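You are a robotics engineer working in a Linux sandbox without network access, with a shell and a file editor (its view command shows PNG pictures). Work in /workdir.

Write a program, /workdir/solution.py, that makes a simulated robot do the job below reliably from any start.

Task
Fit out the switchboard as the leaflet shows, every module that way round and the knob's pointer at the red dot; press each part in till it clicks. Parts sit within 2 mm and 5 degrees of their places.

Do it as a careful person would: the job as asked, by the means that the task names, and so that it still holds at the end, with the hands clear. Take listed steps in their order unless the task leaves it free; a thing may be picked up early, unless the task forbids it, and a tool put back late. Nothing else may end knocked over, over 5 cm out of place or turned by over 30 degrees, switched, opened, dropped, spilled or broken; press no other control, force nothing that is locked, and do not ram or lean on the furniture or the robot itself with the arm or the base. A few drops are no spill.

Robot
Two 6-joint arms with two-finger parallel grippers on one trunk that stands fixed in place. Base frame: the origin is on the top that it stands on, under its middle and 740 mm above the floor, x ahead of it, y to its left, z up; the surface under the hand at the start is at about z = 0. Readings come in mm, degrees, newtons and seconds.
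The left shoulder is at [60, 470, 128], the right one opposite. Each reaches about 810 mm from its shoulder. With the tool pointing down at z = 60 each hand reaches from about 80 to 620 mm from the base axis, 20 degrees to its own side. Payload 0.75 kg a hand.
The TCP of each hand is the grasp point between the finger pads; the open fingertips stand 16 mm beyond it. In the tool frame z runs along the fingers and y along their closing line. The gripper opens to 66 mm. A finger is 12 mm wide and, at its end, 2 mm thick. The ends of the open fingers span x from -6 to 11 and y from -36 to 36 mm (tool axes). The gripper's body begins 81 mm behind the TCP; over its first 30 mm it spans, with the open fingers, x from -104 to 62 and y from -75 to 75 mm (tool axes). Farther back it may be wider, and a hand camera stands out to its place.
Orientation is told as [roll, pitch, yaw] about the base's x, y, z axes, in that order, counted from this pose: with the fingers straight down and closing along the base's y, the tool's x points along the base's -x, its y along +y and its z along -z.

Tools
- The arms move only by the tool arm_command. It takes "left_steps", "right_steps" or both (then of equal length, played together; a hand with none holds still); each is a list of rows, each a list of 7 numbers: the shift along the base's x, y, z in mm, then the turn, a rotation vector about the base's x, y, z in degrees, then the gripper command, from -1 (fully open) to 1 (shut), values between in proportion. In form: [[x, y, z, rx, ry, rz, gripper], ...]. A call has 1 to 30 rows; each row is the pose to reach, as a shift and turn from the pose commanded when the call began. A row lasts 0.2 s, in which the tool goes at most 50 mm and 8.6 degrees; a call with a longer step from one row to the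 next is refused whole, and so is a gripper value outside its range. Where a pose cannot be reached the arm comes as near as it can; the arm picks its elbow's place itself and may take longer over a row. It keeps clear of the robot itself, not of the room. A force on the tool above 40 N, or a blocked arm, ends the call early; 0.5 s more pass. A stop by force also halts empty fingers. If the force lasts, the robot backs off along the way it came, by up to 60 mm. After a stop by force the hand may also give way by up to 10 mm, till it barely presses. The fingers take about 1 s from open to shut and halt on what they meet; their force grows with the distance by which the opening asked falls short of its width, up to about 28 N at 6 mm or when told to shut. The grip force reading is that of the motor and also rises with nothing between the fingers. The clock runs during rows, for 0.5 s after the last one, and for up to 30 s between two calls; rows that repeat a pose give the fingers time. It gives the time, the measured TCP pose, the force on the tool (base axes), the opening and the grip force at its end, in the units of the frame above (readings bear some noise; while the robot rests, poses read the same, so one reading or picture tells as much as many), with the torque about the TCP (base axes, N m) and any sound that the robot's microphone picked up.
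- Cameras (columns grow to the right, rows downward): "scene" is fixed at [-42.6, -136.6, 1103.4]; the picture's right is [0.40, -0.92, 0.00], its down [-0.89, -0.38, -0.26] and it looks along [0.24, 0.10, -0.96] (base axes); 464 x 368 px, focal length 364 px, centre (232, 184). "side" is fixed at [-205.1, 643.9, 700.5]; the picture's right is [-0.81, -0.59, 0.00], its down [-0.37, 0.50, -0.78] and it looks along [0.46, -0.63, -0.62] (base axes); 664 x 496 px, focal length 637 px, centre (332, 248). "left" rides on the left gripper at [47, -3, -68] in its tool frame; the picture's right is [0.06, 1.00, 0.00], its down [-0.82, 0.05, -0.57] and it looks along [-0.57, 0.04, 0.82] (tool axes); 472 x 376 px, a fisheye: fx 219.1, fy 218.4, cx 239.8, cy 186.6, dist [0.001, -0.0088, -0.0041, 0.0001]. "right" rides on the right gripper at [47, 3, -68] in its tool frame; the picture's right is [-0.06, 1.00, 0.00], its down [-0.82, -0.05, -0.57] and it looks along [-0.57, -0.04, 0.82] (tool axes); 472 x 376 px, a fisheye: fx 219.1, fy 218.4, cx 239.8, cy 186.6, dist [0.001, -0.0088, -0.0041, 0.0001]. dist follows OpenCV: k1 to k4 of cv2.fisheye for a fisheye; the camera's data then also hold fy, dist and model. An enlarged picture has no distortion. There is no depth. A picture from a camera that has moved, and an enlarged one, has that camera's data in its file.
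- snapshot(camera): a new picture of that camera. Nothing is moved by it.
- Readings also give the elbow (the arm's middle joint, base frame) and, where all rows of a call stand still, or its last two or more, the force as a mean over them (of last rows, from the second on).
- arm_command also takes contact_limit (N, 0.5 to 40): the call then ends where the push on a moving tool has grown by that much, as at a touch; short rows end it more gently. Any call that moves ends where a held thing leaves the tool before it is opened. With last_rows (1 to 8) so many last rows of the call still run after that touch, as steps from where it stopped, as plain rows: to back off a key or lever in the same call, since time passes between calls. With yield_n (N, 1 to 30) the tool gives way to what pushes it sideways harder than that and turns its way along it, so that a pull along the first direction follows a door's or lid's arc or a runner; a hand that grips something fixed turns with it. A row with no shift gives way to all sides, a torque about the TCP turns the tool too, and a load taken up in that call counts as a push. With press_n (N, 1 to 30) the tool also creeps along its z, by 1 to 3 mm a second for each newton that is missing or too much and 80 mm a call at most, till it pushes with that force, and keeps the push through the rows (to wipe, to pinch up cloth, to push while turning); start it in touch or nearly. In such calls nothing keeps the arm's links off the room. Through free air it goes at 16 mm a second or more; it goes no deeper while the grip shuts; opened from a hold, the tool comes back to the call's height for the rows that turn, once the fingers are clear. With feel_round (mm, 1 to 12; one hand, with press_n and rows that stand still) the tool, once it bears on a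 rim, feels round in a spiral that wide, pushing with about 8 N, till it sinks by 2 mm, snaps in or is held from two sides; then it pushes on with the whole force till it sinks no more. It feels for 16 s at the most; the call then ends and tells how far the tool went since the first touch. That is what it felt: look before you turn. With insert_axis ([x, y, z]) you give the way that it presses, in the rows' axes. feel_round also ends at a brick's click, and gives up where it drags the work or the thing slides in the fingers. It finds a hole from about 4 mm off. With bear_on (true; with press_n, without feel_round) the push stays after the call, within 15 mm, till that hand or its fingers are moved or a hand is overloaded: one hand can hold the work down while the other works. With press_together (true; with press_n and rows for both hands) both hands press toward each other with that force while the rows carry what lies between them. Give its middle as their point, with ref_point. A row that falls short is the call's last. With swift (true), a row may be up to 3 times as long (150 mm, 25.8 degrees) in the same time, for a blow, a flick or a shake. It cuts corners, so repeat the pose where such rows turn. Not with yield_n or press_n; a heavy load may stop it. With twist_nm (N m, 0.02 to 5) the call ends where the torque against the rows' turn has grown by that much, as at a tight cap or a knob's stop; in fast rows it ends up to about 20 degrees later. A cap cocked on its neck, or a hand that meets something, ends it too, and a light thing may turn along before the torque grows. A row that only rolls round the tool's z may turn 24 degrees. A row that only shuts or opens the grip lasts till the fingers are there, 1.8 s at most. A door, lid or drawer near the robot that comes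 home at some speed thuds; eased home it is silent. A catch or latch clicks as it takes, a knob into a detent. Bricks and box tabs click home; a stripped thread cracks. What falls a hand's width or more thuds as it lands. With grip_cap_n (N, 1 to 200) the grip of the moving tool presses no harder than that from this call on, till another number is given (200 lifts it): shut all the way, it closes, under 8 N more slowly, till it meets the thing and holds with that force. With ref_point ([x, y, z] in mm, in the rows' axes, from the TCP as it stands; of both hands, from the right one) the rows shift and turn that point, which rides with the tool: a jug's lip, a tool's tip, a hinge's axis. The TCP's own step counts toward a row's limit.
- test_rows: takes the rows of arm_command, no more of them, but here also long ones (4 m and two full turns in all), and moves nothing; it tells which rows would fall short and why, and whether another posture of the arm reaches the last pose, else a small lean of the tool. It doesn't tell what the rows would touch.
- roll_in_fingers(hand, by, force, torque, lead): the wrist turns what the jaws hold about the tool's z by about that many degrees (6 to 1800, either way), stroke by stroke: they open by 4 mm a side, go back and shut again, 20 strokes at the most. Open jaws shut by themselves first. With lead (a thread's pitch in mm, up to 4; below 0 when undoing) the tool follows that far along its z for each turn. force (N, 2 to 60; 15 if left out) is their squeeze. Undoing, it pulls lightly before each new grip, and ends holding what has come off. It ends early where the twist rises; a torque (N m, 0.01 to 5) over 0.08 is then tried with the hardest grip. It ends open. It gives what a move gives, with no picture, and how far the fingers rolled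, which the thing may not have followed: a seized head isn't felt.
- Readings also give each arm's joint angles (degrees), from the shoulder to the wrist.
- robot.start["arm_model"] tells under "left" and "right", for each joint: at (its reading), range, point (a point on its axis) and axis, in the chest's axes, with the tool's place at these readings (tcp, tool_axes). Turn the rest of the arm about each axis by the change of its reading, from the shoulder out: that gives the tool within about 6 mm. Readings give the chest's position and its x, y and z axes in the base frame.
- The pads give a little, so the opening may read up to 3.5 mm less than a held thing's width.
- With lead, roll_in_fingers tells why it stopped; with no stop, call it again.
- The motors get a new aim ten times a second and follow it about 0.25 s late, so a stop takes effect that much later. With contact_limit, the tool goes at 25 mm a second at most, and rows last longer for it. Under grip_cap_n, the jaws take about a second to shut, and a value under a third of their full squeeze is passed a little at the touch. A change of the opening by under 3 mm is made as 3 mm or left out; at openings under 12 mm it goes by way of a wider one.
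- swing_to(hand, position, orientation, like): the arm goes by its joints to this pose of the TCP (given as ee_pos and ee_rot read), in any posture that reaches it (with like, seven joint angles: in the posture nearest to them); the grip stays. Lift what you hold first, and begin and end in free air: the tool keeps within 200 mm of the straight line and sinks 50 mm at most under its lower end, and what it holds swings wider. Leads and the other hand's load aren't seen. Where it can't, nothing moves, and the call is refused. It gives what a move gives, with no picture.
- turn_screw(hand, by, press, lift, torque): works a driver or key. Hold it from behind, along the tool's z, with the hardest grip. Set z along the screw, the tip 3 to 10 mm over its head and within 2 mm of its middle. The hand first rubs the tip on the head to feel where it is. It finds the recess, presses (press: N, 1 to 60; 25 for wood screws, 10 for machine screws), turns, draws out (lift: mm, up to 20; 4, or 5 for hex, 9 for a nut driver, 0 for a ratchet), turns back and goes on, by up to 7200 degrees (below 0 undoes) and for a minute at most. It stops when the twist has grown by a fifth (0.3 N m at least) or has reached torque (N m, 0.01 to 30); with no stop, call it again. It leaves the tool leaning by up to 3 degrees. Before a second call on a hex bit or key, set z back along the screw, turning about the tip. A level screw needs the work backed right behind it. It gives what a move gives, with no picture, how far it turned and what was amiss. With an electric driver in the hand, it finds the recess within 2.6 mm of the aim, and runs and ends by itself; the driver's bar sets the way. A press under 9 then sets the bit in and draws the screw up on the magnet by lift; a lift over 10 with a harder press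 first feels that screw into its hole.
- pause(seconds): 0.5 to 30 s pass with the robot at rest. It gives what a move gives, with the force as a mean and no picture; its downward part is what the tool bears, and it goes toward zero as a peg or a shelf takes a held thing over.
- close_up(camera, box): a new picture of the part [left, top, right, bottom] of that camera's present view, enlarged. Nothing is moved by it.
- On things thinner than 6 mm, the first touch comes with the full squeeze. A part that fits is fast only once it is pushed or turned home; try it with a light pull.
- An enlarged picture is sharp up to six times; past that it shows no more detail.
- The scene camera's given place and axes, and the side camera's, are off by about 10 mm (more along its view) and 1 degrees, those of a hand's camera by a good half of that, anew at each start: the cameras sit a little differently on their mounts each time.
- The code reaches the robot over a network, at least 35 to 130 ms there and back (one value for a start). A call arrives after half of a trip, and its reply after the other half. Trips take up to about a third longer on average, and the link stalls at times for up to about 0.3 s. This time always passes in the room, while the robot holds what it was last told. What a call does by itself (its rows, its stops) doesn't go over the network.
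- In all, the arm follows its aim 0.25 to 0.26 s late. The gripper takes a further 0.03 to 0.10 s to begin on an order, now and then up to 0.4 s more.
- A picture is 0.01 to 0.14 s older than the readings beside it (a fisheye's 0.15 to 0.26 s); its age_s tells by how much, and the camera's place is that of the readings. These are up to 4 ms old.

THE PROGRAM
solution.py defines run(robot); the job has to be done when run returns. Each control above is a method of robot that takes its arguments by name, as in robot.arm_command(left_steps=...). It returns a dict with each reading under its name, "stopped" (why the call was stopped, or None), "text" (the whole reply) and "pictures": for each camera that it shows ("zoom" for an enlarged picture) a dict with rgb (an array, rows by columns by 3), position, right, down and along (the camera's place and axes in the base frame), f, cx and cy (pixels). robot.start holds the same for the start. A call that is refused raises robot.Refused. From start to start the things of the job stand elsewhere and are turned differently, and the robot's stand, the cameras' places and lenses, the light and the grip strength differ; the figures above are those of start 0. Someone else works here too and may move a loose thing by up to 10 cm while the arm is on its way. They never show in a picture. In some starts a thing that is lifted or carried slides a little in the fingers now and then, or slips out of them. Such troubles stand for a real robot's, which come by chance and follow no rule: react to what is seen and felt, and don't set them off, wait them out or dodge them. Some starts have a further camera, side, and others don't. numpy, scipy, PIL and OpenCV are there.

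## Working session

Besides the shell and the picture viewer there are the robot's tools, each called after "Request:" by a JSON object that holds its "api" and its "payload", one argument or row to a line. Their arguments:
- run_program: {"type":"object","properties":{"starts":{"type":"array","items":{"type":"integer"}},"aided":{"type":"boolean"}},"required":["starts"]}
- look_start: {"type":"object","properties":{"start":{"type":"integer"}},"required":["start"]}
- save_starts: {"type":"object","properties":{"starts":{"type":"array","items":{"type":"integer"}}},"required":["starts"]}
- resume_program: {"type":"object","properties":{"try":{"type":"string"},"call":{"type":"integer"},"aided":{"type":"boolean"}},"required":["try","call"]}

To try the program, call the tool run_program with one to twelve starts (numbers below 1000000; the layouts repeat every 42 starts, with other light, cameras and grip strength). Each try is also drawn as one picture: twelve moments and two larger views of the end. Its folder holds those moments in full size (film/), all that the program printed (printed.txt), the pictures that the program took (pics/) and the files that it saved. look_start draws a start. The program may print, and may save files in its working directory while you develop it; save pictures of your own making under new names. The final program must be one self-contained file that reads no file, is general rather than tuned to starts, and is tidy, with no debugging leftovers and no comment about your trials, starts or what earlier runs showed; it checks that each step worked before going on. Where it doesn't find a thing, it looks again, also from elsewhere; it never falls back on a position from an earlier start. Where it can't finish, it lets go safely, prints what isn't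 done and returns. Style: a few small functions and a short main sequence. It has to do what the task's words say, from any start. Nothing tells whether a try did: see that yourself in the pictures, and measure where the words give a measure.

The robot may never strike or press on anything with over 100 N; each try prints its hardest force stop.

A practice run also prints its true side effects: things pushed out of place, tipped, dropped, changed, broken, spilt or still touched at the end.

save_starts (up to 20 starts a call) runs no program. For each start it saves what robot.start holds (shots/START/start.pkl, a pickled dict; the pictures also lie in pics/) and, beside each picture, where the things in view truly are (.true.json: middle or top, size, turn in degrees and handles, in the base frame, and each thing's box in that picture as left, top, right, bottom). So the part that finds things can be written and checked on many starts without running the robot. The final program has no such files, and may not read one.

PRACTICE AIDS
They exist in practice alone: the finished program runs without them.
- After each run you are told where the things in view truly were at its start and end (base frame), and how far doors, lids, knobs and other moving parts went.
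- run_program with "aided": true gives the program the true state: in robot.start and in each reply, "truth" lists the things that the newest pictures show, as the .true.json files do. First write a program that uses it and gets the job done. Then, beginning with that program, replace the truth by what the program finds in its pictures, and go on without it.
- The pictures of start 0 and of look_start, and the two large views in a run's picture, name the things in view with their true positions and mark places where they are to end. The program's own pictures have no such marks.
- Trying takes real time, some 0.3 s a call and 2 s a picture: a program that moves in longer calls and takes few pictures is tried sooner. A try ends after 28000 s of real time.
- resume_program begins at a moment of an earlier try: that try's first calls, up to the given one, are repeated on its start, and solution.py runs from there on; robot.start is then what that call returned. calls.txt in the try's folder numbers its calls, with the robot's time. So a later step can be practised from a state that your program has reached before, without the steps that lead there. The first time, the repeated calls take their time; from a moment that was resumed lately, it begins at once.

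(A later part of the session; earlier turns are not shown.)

Request:
{"api": "run_program", "payload": {
  "starts": [123,134,136,137,101,104,108,110,112,116,119,125]
}}

```text
start 123: the program ran to its end; ended at 1094 s after 876 calls; force stops 0; side effects: none; picture: runs/030_start123/film.png
truly, at the start (base frame, mm): switch box middle [330.0, -46.0, 20.0], turned -89.0 degrees; light switch module middle [146.0, -96.0, 10.0], turned 119.0 degrees; light switch module middle [341.0, 121.0, 15.0], turned -114.0 degrees; light switch module middle [129.0, 246.0, 10.0], turned 152.0 degrees; bell push module middle [323.0, -404.0, 10.0], turned -166.0 degrees; light switch module middle [165.0, 70.0, 10.0], turned 131.0 degrees; light switch module middle [207.0, -207.0, 10.0], turned -4.0 degrees; fan regulator module middle [352.0, 198.0, 20.0], turned -83.0 degrees; fuse module middle [139.0, -258.0, 15.0], turned 3.0 degrees; power switch module middle [254.0, 275.0, 15.0], turned -84.0 degrees; socket module middle [328.0, -242.0, 15.0], turned 3.0 degrees; power switch module middle [258.0, -292.0, 10.0], turned -145.0 degrees; socket module middle [261.0, 145.0, 15.0], turned -112.0 degrees; regulator knob middle [248.0, -356.0, 9.0], turned -79.0 degrees; cover frame middle [481.0, 253.0, 8.0], turned -95.0 degrees; cover frame middle [435.0, -334.0, 12.0], turned -93.0 degrees
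truly, at the end (base frame, mm): switch box middle [330.0, -46.0, 20.0], turned -89.0 degrees; light switch module middle [363.0, -57.0, 35.0], turned -89.0 degrees; light switch module middle [362.0, 10.0, 36.0], turned -89.0 degrees; light switch module middle [362.0, 33.0, 35.0], turned -89.0 degrees; bell push module middle [363.0, -35.0, 35.0], turned -89.0 degrees; light switch module middle [362.0, -12.0, 35.0], turned -89.0 degrees; light switch module middle [363.0, -80.0, 35.0], turned -89.0 degrees; fan regulator module middle [363.0, -113.0, 40.0], turned -89.0 degrees; fuse module middle [275.0, 21.0, 35.0], turned -89.0 degrees; power switch module middle [276.0, -13.0, 35.0], turned -89.0 degrees; socket module middle [277.0, -114.0, 35.0], turned -89.0 degrees; power switch module middle [277.0, -81.0, 35.0], turned -89.0 degrees; socket module middle [276.0, -47.0, 35.0], turned -89.0 degrees; regulator knob middle [363.0, -113.0, 58.0], turned -88.0 degrees; cover frame middle [362.0, -46.0, 44.0], turned -89.0 degrees; cover frame middle [276.0, -47.0, 44.0], turned -89.0 degrees

start 134: the program ran to its end; ended at 1239 s after 705 calls; force stops 1, the hardest at 40 N; side effects: none; picture: runs/030_start134/film.png
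truly, at the start (base frame, mm): switch box middle [231.0, 0.0, 20.0], turned -90.0 degrees; light switch module middle [156.0, -164.0, 10.0], turned -176.0 degrees; light switch module middle [230.0, 170.0, 10.0], turned -119.0 degrees; light switch module middle [92.0, 242.0, 10.0], turned -133.0 degrees; bell push module middle [237.0, -297.0, 15.0], turned -87.0 degrees; light switch module middle [82.0, 162.0, 10.0], turned 174.0 degrees; light switch module middle [140.0, -259.0, 10.0], turned 160.0 degrees; fan regulator module middle [261.0, 323.0, 20.0], turned 177.0 degrees; fuse module middle [70.0, -126.0, 15.0], turned -5.0 degrees; power switch module middle [153.0, 317.0, 10.0], turned 140.0 degrees; socket module middle [262.0, -228.0, 15.0], turned 103.0 degrees; power switch module middle [-54.0, -207.0, 10.0], turned 45.0 degrees; socket module middle [88.0, 51.0, 15.0], turned -162.0 degrees; regulator knob middle [159.0, -348.0, 9.0], turned -135.0 degrees; cover frame middle [387.0, 259.0, 8.0], turned -101.0 degrees; cover frame middle [352.0, -298.0, 12.0], turned -88.0 degrees
truly, at the end (base frame, mm): switch box middle [281.0, 18.0, 20.0], turned -90.0 degrees; light switch module middle [156.0, -164.0, 10.0], turned -176.0 degrees; light switch module middle [252.0, 190.0, 10.0], turned -122.0 degrees; light switch module middle [92.0, 244.0, 10.0], turned -129.0 degrees; bell push module middle [237.0, -297.0, 15.0], turned -87.0 degrees; light switch module middle [80.0, 162.0, 10.0], turned 171.0 degrees; light switch module middle [140.0, -259.0, 10.0], turned 160.0 degrees; fan regulator module middle [261.0, 323.0, 20.0], turned 177.0 degrees; fuse module middle [70.0, -126.0, 15.0], turned -5.0 degrees; power switch module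 middle [153.0, 317.0, 10.0], turned 140.0 degrees; socket module middle [262.0, -228.0, 15.0], turned 103.0 degrees; power switch module middle [-54.0, -207.0, 10.0], turned 45.0 degrees; socket module middle [88.0, 51.0, 15.0], turned -162.0 degrees; regulator knob middle [159.0, -348.0, 9.0], turned -135.0 degrees; cover frame middle [387.0, 259.0, 8.0], turned -101.0 degrees; cover frame middle [352.0, -298.0, 12.0], turned -88.0 degrees
Not done: light, light, light, light, light, regulator, bell, socket, socket, power, power, fuse, knob, frame, frame

start 136: the program ran to its end; ended at 1356 s after 1139 calls; force stops 0; side effects: none; picture: runs/030_start136/film.png
truly, at the start (base frame, mm): switch box middle [293.0, -14.0, 20.0], turned 86.0 degrees; light switch module middle [142.0, -160.0, 10.0], turned 124.0 degrees; light switch module middle [140.0, 45.0, 10.0], turned -81.0 degrees; light switch module middle [31.0, 312.0, 10.0], turned -127.0 degrees; bell push module middle [212.0, -316.0, 10.0], turned 81.0 degrees; light switch module middle [10.0, 100.0, 10.0], turned -126.0 degrees; light switch module middle [278.0, -285.0, 10.0], turned -166.0 degrees; fan regulator module middle [229.0, 255.0, 20.0], turned -99.0 degrees; fuse module middle [9.0, -240.0, 15.0], turned 43.0 degrees; power switch module middle [157.0, 329.0, 15.0], turned -130.0 degrees; socket module middle [260.0, -199.0, 15.0], turned -76.0 degrees; power switch module middle [156.0, -238.0, 10.0], turned -139.0 degrees; socket module middle [111.0, 163.0, 15.0], turned 62.0 degrees; regulator knob middle [164.0, -364.0, 9.0], turned -3.0 degrees; cover frame middle [360.0, 313.0, 11.0], turned -95.0 degrees; cover frame middle [356.0, -303.0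, 8.0], turned -92.0 degrees
truly, at the end (base frame, mm): switch box middle [293.0, -14.0, 20.0], turned 86.0 degrees; light switch module middle [258.0, -68.0, 35.0], turned 86.0 degrees; light switch module middle [259.0, -46.0, 35.0], turned 87.0 degrees; light switch module middle [264.0, 22.0, 35.0], turned 86.0 degrees; bell push module middle [261.0, -23.0, 35.0], turned 87.0 degrees; light switch module middle [262.0, -1.0, 36.0], turned 86.0 degrees; light switch module middle [256.0, -91.0, 35.0], turned 86.0 degrees; fan regulator module middle [265.0, 55.0, 40.0], turned 86.0 degrees; fuse module middle [343.0, -85.0, 35.0], turned 87.0 degrees; power switch module middle [349.0, 16.0, 35.0], turned 86.0 degrees; socket module middle [347.0, -17.0, 35.0], turned 86.0 degrees; power switch module middle [345.0, -51.0, 35.0], turned 87.0 degrees; socket module middle [351.0, 50.0, 35.0], turned 86.0 degrees; regulator knob middle [265.0, 55.0, 58.0], turned 87.0 degrees; cover frame middle [261.0, -12.0, 44.0], turned -93.0 degrees; cover frame middle [347.0, -17.0, 44.0], turned -93.0 degrees

start 137: the program ran to its end; ended at 1038 s after 819 calls; force stops 0; side effects: none; picture: runs/030_start137/film.png
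truly, at the start (base frame, mm): switch box middle [195.0, 24.0, 20.0], turned -175.0 degrees; light switch module middle [142.0, -166.0, 10.0], turned -128.0 degrees; light switch module middle [223.0, 212.0, 10.0], turned -3.0 degrees; light switch module middle [5.0, 322.0, 10.0], turned -35.0 degrees; bell push module middle [103.0, -234.0, 15.0], turned -96.0 degrees; light switch module middle [-22.0, 132.0, 10.0], turned 135.0 degrees; light switch module middle [201.0, -223.0, 15.0], turned -90.0 degrees; fan regulator module middle [181.0, 324.0, 20.0], turned -86.0 degrees; fuse module middle [-41.0, -165.0, 15.0], turned -108.0 degrees; power switch module middle [106.0, 300.0, 15.0], turned -76.0 degrees; socket module middle [233.0, -130.0, 15.0], turned -13.0 degrees; power switch module middle [-53.0, -226.0, 15.0], turned -87.0 degrees; socket module middle [101.0, 215.0, 15.0], turned -87.0 degrees; regulator knob middle [172.0, -307.0, 9.0], turned -47.0 degrees; cover frame middle [289.0, 278.0, 12.0], turned -87.0 degrees; cover frame middle [305.0, -295.0, 12.0], turned -81.0 degrees
truly, at the end (base frame, mm): switch box middle [195.0, 25.0, 20.0], turned -175.0 degrees; light switch module middle [186.0, -8.0, 35.0], turned -175.0 degrees; light switch module middle [253.0, -3.0, 35.0], turned -175.0 degrees; light switch module middle [276.0, 0.0, 35.0], turned -175.0 degrees; bell push module middle [209.0, -6.0, 35.0], turned -175.0 degrees; light switch module middle [231.0, -4.0, 35.0], turned -175.0 degrees; light switch module middle [164.0, -10.0, 35.0], turned -175.0 degrees; fan regulator module middle [130.0, -13.0, 40.0], turned -175.0 degrees; fuse module middle [257.0, 84.0, 35.0], turned -175.0 degrees; power switch module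 middle [223.0, 81.0, 36.0], turned -175.0 degrees; socket module middle [122.0, 72.0, 35.0], turned -175.0 degrees; power switch module middle [156.0, 76.0, 35.0], turned -175.0 degrees; socket module middle [190.0, 78.0, 35.0], turned -175.0 degrees; regulator knob middle [130.0, -13.0, 58.0], turned -175.0 degrees; cover frame middle [190.0, 78.0, 44.0], turned 5.0 degrees; cover frame middle [197.0, -7.0, 44.0], turned 5.0 degrees

start 101: the program ran to its end; ended at 1233 s after 921 calls; force stops 0; side effects: none; picture: runs/030_start101/film.png
truly, at the start (base frame, mm): switch box middle [368.0, 53.0, 20.0], turned -86.0 degrees; light switch module middle [190.0, -123.0, 10.0], turned 20.0 degrees; light switch module middle [293.0, 240.0, 10.0], turned -6.0 degrees; light switch module middle [200.0, 382.0, 10.0], turned -52.0 degrees; bell push module middle [349.0, -226.0, 10.0], turned -164.0 degrees; light switch module middle [14.0, 151.0, 10.0], turned -4.0 degrees; light switch module middle [183.0, -332.0, 10.0], turned 174.0 degrees; fan regulator module middle [361.0, 285.0, 20.0], turned 5.0 degrees; fuse module middle [198.0, -35.0, 15.0], turned 21.0 degrees; power switch module middle [367.0, 350.0, 10.0], turned -167.0 degrees; socket module middle [339.0, -136.0, 15.0], turned 100.0 degrees; power switch module middle [155.0, -206.0, 10.0], turned -133.0 degrees; socket module middle [168.0, 191.0, 15.0], turned -74.0 degrees; regulator knob middle [255.0, -283.0, 9.0], turned 134.0 degrees; cover frame middle [481.0, 332.0, 8.0], turned -89.0 degrees; cover frame middle [454.0, -226.0, 12.0], turned -94.0 degrees
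truly, at the end (base frame, mm): switch box middle [369.0, 52.0, 20.0], turned -86.0 degrees; light switch module middle [398.0, 88.0, 35.0], turned -86.0 degrees; light switch module middle [397.0, 111.0, 35.0], turned -86.0 degrees; light switch module middle [395.0, 133.0, 35.0], turned -86.0 degrees; bell push module middle [400.0, 66.0, 35.0], turned -86.0 degrees; light switch module middle [403.0, 21.0, 35.0], turned -86.0 degrees; light switch module middle [402.0, 43.0, 35.0], turned -86.0 degrees; fan regulator module middle [405.0, -13.0, 40.0], turned -86.0 degrees; fuse module middle [310.0, 116.0, 35.0], turned -86.0 degrees; power switch module middle [312.0, 82.0, 35.0], turned -86.0 degrees; socket module middle [320.0, -19.0, 35.0], turned -86.0 degrees; power switch module middle [317.0, 15.0, 35.0], turned -86.0 degrees; socket module middle [315.0, 48.0, 35.0], turned -86.0 degrees; regulator knob middle [405.0, -13.0, 58.0], turned -84.0 degrees; cover frame middle [400.0, 55.0, 44.0], turned -86.0 degrees; cover frame middle [315.0, 48.0, 44.0], turned -86.0 degrees

start 104: the program ran to its end; ended at 1132 s after 887 calls; force stops 0; side effects: none; picture: runs/030_start104/film.png
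truly, at the start (base frame, mm): switch box middle [353.0, 53.0, 20.0], turned -90.0 degrees; light switch module middle [236.0, -142.0, 15.0], turned -113.0 degrees; light switch module middle [398.0, 230.0, 10.0], turned -60.0 degrees; light switch module middle [23.0, 196.0, 10.0], turned -104.0 degrees; bell push module middle [283.0, -296.0, 10.0], turned 44.0 degrees; light switch module middle [185.0, 206.0, 10.0], turned 76.0 degrees; light switch module middle [195.0, -200.0, 15.0], turned -89.0 degrees; fan regulator module middle [356.0, 363.0, 20.0], turned 14.0 degrees; fuse module middle [141.0, -81.0, 15.0], turned -120.0 degrees; power switch module middle [185.0, 281.0, 10.0], turned -170.0 degrees; socket module middle [360.0, -140.0, 15.0], turned 123.0 degrees; power switch module middle [-11.0, -100.0, 10.0], turned -8.0 degrees; socket module middle [273.0, 284.0, 15.0], turned -96.0 degrees; regulator knob middle [352.0, -235.0, 9.0], turned 14.0 degrees; cover frame middle [490.0, 359.0, 9.0], turned -90.0 degrees; cover frame middle [460.0, -248.0, 8.0], turned -90.0 degrees
truly, at the end (base frame, mm): switch box middle [354.0, 54.0, 20.0], turned -90.0 degrees; light switch module middle [386.0, 42.0, 35.0], turned -90.0 degrees; light switch module middle [386.0, 132.0, 35.0], turned -90.0 degrees; light switch module middle [386.0, 87.0, 35.0], turned -90.0 degrees; bell push module middle [386.0, 65.0, 35.0], turned -90.0 degrees; light switch module middle [386.0, 110.0, 35.0], turned -90.0 degrees; light switch module middle [386.0, 20.0, 35.0], turned -90.0 degrees; fan regulator module middle [386.0, -14.0, 40.0], turned -90.0 degrees; fuse module middle [300.0, 121.0, 35.0], turned -90.0 degrees; power switch module middle [300.0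, 88.0, 35.0], turned -90.0 degrees; socket module middle [300.0, -14.0, 35.0], turned -90.0 degrees; power switch module middle [300.0, 20.0, 35.0], turned -90.0 degrees; socket module middle [300.0, 54.0, 35.0], turned -90.0 degrees; regulator knob middle [386.0, -14.0, 58.0], turned -89.0 degrees; cover frame middle [386.0, 54.0, 44.0], turned -90.0 degrees; cover frame middle [300.0, 54.0, 44.0], turned -91.0 degrees

start 108: the program ran to its end; ended at 1376 s after 980 calls; force stops 0; side effects: none; picture: runs/030_start108/film.png
truly, at the start (base frame, mm): switch box middle [285.0, 8.0, 20.0], turned -89.0 degrees; light switch module middle [130.0, -179.0, 15.0], turned -66.0 degrees; light switch module middle [320.0, 176.0, 10.0], turned 30.0 degrees; light switch module middle [116.0, 288.0, 10.0], turned -48.0 degrees; bell push module middle [252.0, -303.0, 10.0], turned -154.0 degrees; light switch module middle [53.0, 167.0, 10.0], turned -100.0 degrees; light switch module middle [161.0, -273.0, 10.0], turned -114.0 degrees; fan regulator module middle [214.0, 217.0, 20.0], turned 140.0 degrees; fuse module middle [35.0, -110.0, 15.0], turned 45.0 degrees; power switch module middle [275.0, 288.0, 15.0], turned -96.0 degrees; socket module middle [292.0, -188.0, 15.0], turned 140.0 degrees; power switch module middle [66.0, -252.0, 10.0], turned 124.0 degrees; socket module middle [124.0, 179.0, 15.0], turned -97.0 degrees; regulator knob middle [176.0, -380.0, 9.0], turned 157.0 degrees; cover frame middle [414.0, 278.0, 9.0], turned -83.0 degrees; cover frame middle [379.0, -271.0, 12.0], turned -92.0 degrees
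truly, at the end (base frame, mm): switch box middle [285.0, 7.0, 20.0], turned -89.0 degrees; light switch module middle [317.0, -4.0, 35.0], turned -89.0 degrees; light switch module middle [316.0, 64.0, 35.0], turned -89.0 degrees; light switch module middle [315.0, 86.0, 35.0], turned -89.0 degrees; bell push module middle [317.0, 19.0, 35.0], turned -89.0 degrees; light switch module middle [316.0, 41.0, 35.0], turned -89.0 degrees; light switch module middle [317.0, -26.0, 35.0], turned -89.0 degrees; fan regulator module middle [318.0, -60.0, 40.0], turned -89.0 degrees; fuse module middle [230.0, 74.0, 35.0], turned -89.0 degrees; power switch module middle [230.0, 40.0, 35.0], turned -89.0 degrees; socket module middle [232.0, -61.0, 35.0], turned -89.0 degrees; power switch module middle [231.0, -27.0, 35.0], turned -89.0 degrees; socket module middle [231.0, 6.0, 35.0], turned -89.0 degrees; regulator knob middle [318.0, -60.0, 58.0], turned -90.0 degrees; cover frame middle [317.0, 8.0, 44.0], turned -89.0 degrees; cover frame middle [231.0, 6.0, 44.0], turned -89.0 degrees

start 110: the program ran to its end; ended at 1331 s after 1005 calls; force stops 0; side effects: none; picture: runs/030_start110/film.png
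truly, at the start (base frame, mm): switch box middle [226.0, 34.0, 20.0], turned -91.0 degrees; light switch module middle [218.0, -225.0, 10.0], turned -164.0 degrees; light switch module middle [207.0, 211.0, 10.0], turned -81.0 degrees; light switch module middle [17.0, 247.0, 10.0], turned 151.0 degrees; bell push module middle [224.0, -305.0, 10.0], turned 4.0 degrees; light switch module middle [85.0, 282.0, 10.0], turned -26.0 degrees; light switch module middle [144.0, -282.0, 10.0], turned 11.0 degrees; fan regulator module middle [250.0, 274.0, 20.0], turned 180.0 degrees; fuse module middle [116.0, -138.0, 15.0], turned -113.0 degrees; power switch module middle [173.0, 311.0, 10.0], turned -32.0 degrees; socket module middle [194.0, -151.0, 15.0], turned 132.0 degrees; power switch module middle [-22.0, -245.0, 10.0], turned -78.0 degrees; socket module middle [80.0, 104.0, 15.0], turned -74.0 degrees; regulator knob middle [337.0, -371.0, 9.0], turned 26.0 degrees; cover frame middle [390.0, 367.0, 8.0], turned -80.0 degrees; cover frame middle [358.0, -231.0, 12.0], turned -99.0 degrees
truly, at the end (base frame, mm): switch box middle [226.0, 34.0, 20.0], turned -91.0 degrees; light switch module middle [258.0, 22.0, 35.0], turned -91.0 degrees; light switch module middle [258.0, 67.0, 35.0], turned -91.0 degrees; light switch module middle [259.0, 90.0, 35.0], turned -91.0 degrees; bell push module middle [257.0, 44.0, 35.0], turned -91.0 degrees; light switch module middle [259.0, 112.0, 35.0], turned -91.0 degrees; light switch module middle [258.0, 0.0, 35.0], turned -91.0 degrees; fan regulator module middle [257.0, -34.0, 40.0], turned -91.0 degrees; fuse module middle [173.0, 102.0, 35.0], turned -91.0 degrees; power switch module middle [172.0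, 68.0, 35.0], turned -91.0 degrees; socket module middle [171.0, -33.0, 35.0], turned -91.0 degrees; power switch module middle [171.0, 1.0, 35.0], turned -91.0 degrees; socket module middle [172.0, 34.0, 35.0], turned -91.0 degrees; regulator knob middle [257.0, -34.0, 58.0], turned -91.0 degrees; cover frame middle [172.0, 34.0, 44.0], turned -91.0 degrees; cover frame middle [258.0, 33.0, 44.0], turned -91.0 degrees

start 112: the program ran to its end; ended at 1163 s after 898 calls; force stops 0; side effects: none; picture: runs/030_start112/film.png
truly, at the start (base frame, mm): switch box middle [308.0, 61.0, 20.0], turned -88.0 degrees; light switch module middle [238.0, -157.0, 10.0], turned 177.0 degrees; light switch module middle [334.0, 232.0, 10.0], turned -144.0 degrees; light switch module middle [231.0, 435.0, 10.0], turned -21.0 degrees; bell push module middle [326.0, -187.0, 10.0], turned 35.0 degrees; light switch module middle [20.0, 129.0, 10.0], turned -75.0 degrees; light switch module middle [231.0, -249.0, 10.0], turned -145.0 degrees; fan regulator module middle [232.0, 238.0, 20.0], turned -59.0 degrees; fuse module middle [93.0, -147.0, 15.0], turned -98.0 degrees; power switch module middle [228.0, 347.0, 10.0], turned 47.0 degrees; socket module middle [467.0, -74.0, 15.0], turned -132.0 degrees; power switch module middle [65.0, -225.0, 10.0], turned 3.0 degrees; socket module middle [109.0, 126.0, 15.0], turned -15.0 degrees; regulator knob middle [315.0, -316.0, 9.0], turned -119.0 degrees; cover frame middle [436.0, 318.0, 12.0], turned -94.0 degrees; cover frame middle [445.0, -237.0, 12.0], turned -94.0 degrees
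truly, at the end (base frame, mm): switch box middle [308.0, 61.0, 20.0], turned -88.0 degrees; light switch module middle [341.0, 51.0, 35.0], turned -88.0 degrees; light switch module middle [339.0, 119.0, 35.0], turned -88.0 degrees; light switch module middle [338.0, 141.0, 35.0], turned -88.0 degrees; bell push module middle [340.0, 74.0, 36.0], turned -88.0 degrees; light switch module middle [339.0, 96.0, 35.0], turned -88.0 degrees; light switch module middle [341.0, 29.0, 35.0], turned -88.0 degrees; fan regulator module middle [342.0, -5.0, 40.0], turned -88.0 degrees; fuse module middle [252.0, 127.0, 35.0], turned -88.0 degrees; power switch module middle [253.0, 93.0, 35.0], turned -88.0 degrees; socket module middle [256.0, -8.0, 35.0], turned -88.0 degrees; power switch module middle [255.0, 26.0, 36.0], turned -88.0 degrees; socket module middle [254.0, 60.0, 35.0], turned -88.0 degrees; regulator knob middle [342.0, -5.0, 58.0], turned -86.0 degrees; cover frame middle [340.0, 62.0, 44.0], turned -88.0 degrees; cover frame middle [254.0, 60.0, 44.0], turned -88.0 degrees

start 116: the program ran to its end; ended at 1124 s after 872 calls; force stops 0; side effects: none; picture: runs/030_start116/film.png
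truly, at the start (base frame, mm): switch box middle [332.0, 33.0, 20.0], turned 98.0 degrees; light switch module middle [109.0, -157.0, 10.0], turned 171.0 degrees; light switch module middle [379.0, 227.0, 15.0], turned -80.0 degrees; light switch module middle [116.0, 335.0, 10.0], turned 154.0 degrees; bell push module middle [227.0, -192.0, 15.0], turned -115.0 degrees; light switch module middle [264.0, 210.0, 10.0], turned -83.0 degrees; light switch module middle [144.0, -353.0, 10.0], turned -46.0 degrees; fan regulator module middle [307.0, 334.0, 20.0], turned 110.0 degrees; fuse module middle [40.0, -114.0, 15.0], turned 94.0 degrees; power switch module middle [230.0, 364.0, 15.0], turned -89.0 degrees; socket module middle [301.0, -166.0, 15.0], turned -74.0 degrees; power switch module middle [274.0, -306.0, 10.0], turned -110.0 degrees; socket module middle [193.0, 229.0, 15.0], turned 1.0 degrees; regulator knob middle [320.0, -405.0, 9.0], turned 167.0 degrees; cover frame middle [430.0, 365.0, 9.0], turned -85.0 degrees; cover frame middle [396.0, -220.0, 12.0], turned -88.0 degrees
truly, at the end (base frame, mm): switch box middle [362.0, 24.0, 20.0], turned 98.0 degrees; light switch module middle [338.0, -36.0, 35.0], turned 98.0 degrees; light switch module middle [328.0, 31.0, 35.0], turned 98.0 degrees; light switch module middle [325.0, 54.0, 35.0], turned 98.0 degrees; bell push module middle [332.0, 9.0, 35.0], turned 97.0 degrees; light switch module middle [335.0, -13.0, 35.0], turned 98.0 degrees; light switch module middle [340.0, -58.0, 35.0], turned 98.0 degrees; fan regulator module middle [321.0, 87.0, 40.0], turned 98.0 degrees; fuse module middle [424.0, -35.0, 35.0], turned 98.0 degrees; power switch module middle [411.0, 65.0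, 35.0], turned 98.0 degrees; socket module middle [415.0, 32.0, 35.0], turned 98.0 degrees; power switch module middle [420.0, -2.0, 35.0], turned 98.0 degrees; socket module middle [406.0, 98.0, 35.0], turned 98.0 degrees; regulator knob middle [321.0, 87.0, 58.0], turned 97.0 degrees; cover frame middle [415.0, 32.0, 44.0], turned -82.0 degrees; cover frame middle [330.0, 20.0, 44.0], turned -82.0 degrees

start 119: the program ran to its end; ended at 1232 s after 908 calls; force stops 0; side effects: none; picture: runs/030_start119/film.png
truly, at the start (base frame, mm): switch box middle [366.0, -33.0, 20.0], turned -175.0 degrees; light switch module middle [262.0, -213.0, 15.0], turned -116.0 degrees; light switch module middle [345.0, 123.0, 10.0], turned -131.0 degrees; light switch module middle [156.0, 303.0, 10.0], turned 151.0 degrees; bell push module middle [314.0, -290.0, 10.0], turned 90.0 degrees; light switch module middle [16.0, 121.0, 10.0], turned -81.0 degrees; light switch module middle [297.0, -335.0, 15.0], turned -108.0 degrees; fan regulator module middle [252.0, 188.0, 20.0], turned -103.0 degrees; fuse module middle [197.0, -187.0, 15.0], turned 85.0 degrees; power switch module middle [338.0, 202.0, 10.0], turned -2.0 degrees; socket module middle [360.0, -210.0, 15.0], turned 15.0 degrees; power switch module middle [231.0, -364.0, 10.0], turned 86.0 degrees; socket module middle [158.0, 41.0, 15.0], turned -68.0 degrees; regulator knob middle [372.0, -352.0, 9.0], turned -164.0 degrees; cover frame middle [437.0, 236.0, 12.0], turned -86.0 degrees; cover frame middle [442.0, -321.0, 12.0], turned -88.0 degrees
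truly, at the end (base frame, mm): switch box middle [367.0, -33.0, 20.0], turned -175.0 degrees; light switch module middle [358.0, -66.0, 35.0], turned -175.0 degrees; light switch module middle [426.0, -60.0, 35.0], turned -175.0 degrees; light switch module middle [448.0, -58.0, 35.0], turned -175.0 degrees; bell push module middle [381.0, -64.0, 35.0], turned -175.0 degrees; light switch module middle [403.0, -62.0, 35.0], turned -175.0 degrees; light switch module middle [336.0, -68.0, 35.0], turned -175.0 degrees; fan regulator module middle [302.0, -71.0, 40.0], turned -175.0 degrees; fuse module middle [429.0, 26.0, 35.0], turned -175.0 degrees; power switch module middle [396.0, 24.0, 35.0], turned -175.0 degrees; socket module middle [295.0, 15.0, 35.0], turned -175.0 degrees; power switch module middle [328.0, 17.0, 35.0], turned -175.0 degrees; socket module middle [362.0, 21.0, 35.0], turned -175.0 degrees; regulator knob middle [302.0, -71.0, 58.0], turned -175.0 degrees; cover frame middle [362.0, 21.0, 44.0], turned 5.0 degrees; cover frame middle [370.0, -65.0, 44.0], turned -175.0 degrees

start 125: the program ran to its end; ended at 1382 s after 1047 calls; force stops 0; side effects: none; picture: runs/030_start125/film.png
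truly, at the start (base frame, mm): switch box middle [331.0, -50.0, 20.0], turned -90.0 degrees; light switch module middle [162.0, -76.0, 10.0], turned 151.0 degrees; light switch module middle [331.0, 104.0, 10.0], turned -94.0 degrees; light switch module middle [120.0, 270.0, 10.0], turned 34.0 degrees; bell push module middle [354.0, -306.0, 10.0], turned 116.0 degrees; light switch module middle [138.0, 91.0, 10.0], turned -2.0 degrees; light switch module middle [251.0, -313.0, 10.0], turned 108.0 degrees; fan regulator module middle [346.0, 276.0, 20.0], turned -49.0 degrees; fuse module middle [90.0, -200.0, 15.0], turned -1.0 degrees; power switch module middle [229.0, 147.0, 10.0], turned -154.0 degrees; socket module middle [347.0, -228.0, 15.0], turned 64.0 degrees; power switch module middle [275.0, -385.0, 10.0], turned -33.0 degrees; socket module middle [313.0, 171.0, 15.0], turned -120.0 degrees; regulator knob middle [470.0, -458.0, 9.0], turned 24.0 degrees; cover frame middle [478.0, 218.0, 9.0], turned -99.0 degrees; cover frame middle [501.0, -319.0, 8.0], turned -77.0 degrees
truly, at the end (base frame, mm): switch box middle [331.0, -50.0, 20.0], turned -90.0 degrees; light switch module middle [363.0, -62.0, 35.0], turned -90.0 degrees; light switch module middle [363.0, 6.0, 35.0], turned -90.0 degrees; light switch module middle [364.0, 28.0, 35.0], turned -90.0 degrees; bell push module middle [364.0, -39.0, 35.0], turned -90.0 degrees; light switch module middle [364.0, -17.0, 35.0], turned -90.0 degrees; light switch module middle [363.0, -84.0, 35.0], turned -90.0 degrees; fan regulator module middle [363.0, -118.0, 40.0], turned -90.0 degrees; fuse module middle [277.0, 17.0, 35.0], turned -90.0 degrees; power switch module middle [277.0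, -16.0, 35.0], turned -90.0 degrees; socket module middle [277.0, -118.0, 35.0], turned -90.0 degrees; power switch module middle [277.0, -84.0, 35.0], turned -90.0 degrees; socket module middle [277.0, -50.0, 35.0], turned -90.0 degrees; regulator knob middle [363.0, -118.0, 58.0], turned -91.0 degrees; cover frame middle [277.0, -50.0, 44.0], turned -90.0 degrees; cover frame middle [363.0, -50.0, 44.0], turned -90.0 degrees
```

```bash
cd /workdir; ls; ls runs | tail -15; wc -l solution.py src/*.py; ls runs/030_start134
```

```text
a1.py
a10.py
a11.py
a12.py
a13.py
a14.py
a15.py
a16.py
a17.py
a18.py
a19.py
a2.py
a20.py
a21.py
a22.py
a23.py
a24.py
a25.py
a26.py
a27.py
a28.py
a29.py
a3.py
a30.py
a31.py
a32.py
a33.py
a34.py
a35.py
a36.py
a37.py
a38.py
a39.py
a4.py
a40.py
a41.py
a42.py
a43.py
a44.py
a45.py
a46.py
a47.py
a5.py
a6.py
a7.py
a8.py
a9.py
c_models_G.py
cal.pkl
calib.pkl
ctx.sh
devlib.py
drops.py
dv.py
exp1.py
exp10.py
exp2.py
exp3.py
exp4.py
exp5.py
exp6.py
exp7.py
exp8.py
exp9.py
final_030.py
knob.pkl
knob2.pkl
make.sh
miss.py
mkset.py
mont.py
o1.txt
o2.txt
pics
plot.py
reach.pkl
rec.py
rect.py
replay.py
resume.py
runs
seqs.pkl
shots
solution.py
src
src_017
src_018
src_022
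src_023
src_025
src_027
src_028
src_029
src_030
start0
t1.py
t10.py
t11.py
t12.py
t13.py
t14.py
t15.py
t16.py
t17.py
t18.py
t19.py
t2.py
t20.py
t3.py
t4.py
t5.py
t6.py
t6b.py
t7.py
t8.py
t9.py
v
x1.py
x2.py
029_start92
029_start93
029_start95
030_start101
030_start104
030_start108
030_start110
030_start112
030_start116
030_start119
030_start123
030_start125
030_start134
030_start136
030_start137
  1589 solution.py
    91 src/a_base.py
    91 src/b_shape.py
    49 src/c_models.py
   193 src/d_view.py
    57 src/e_kin.py
   147 src/f_arm.py
   133 src/g_find.py
   233 src/h_plan.py
   262 src/i_job.py
   366 src/j_handle.py
  3211 total
calls.txt
film
film.png
pics
printed.txt
solution.py
```

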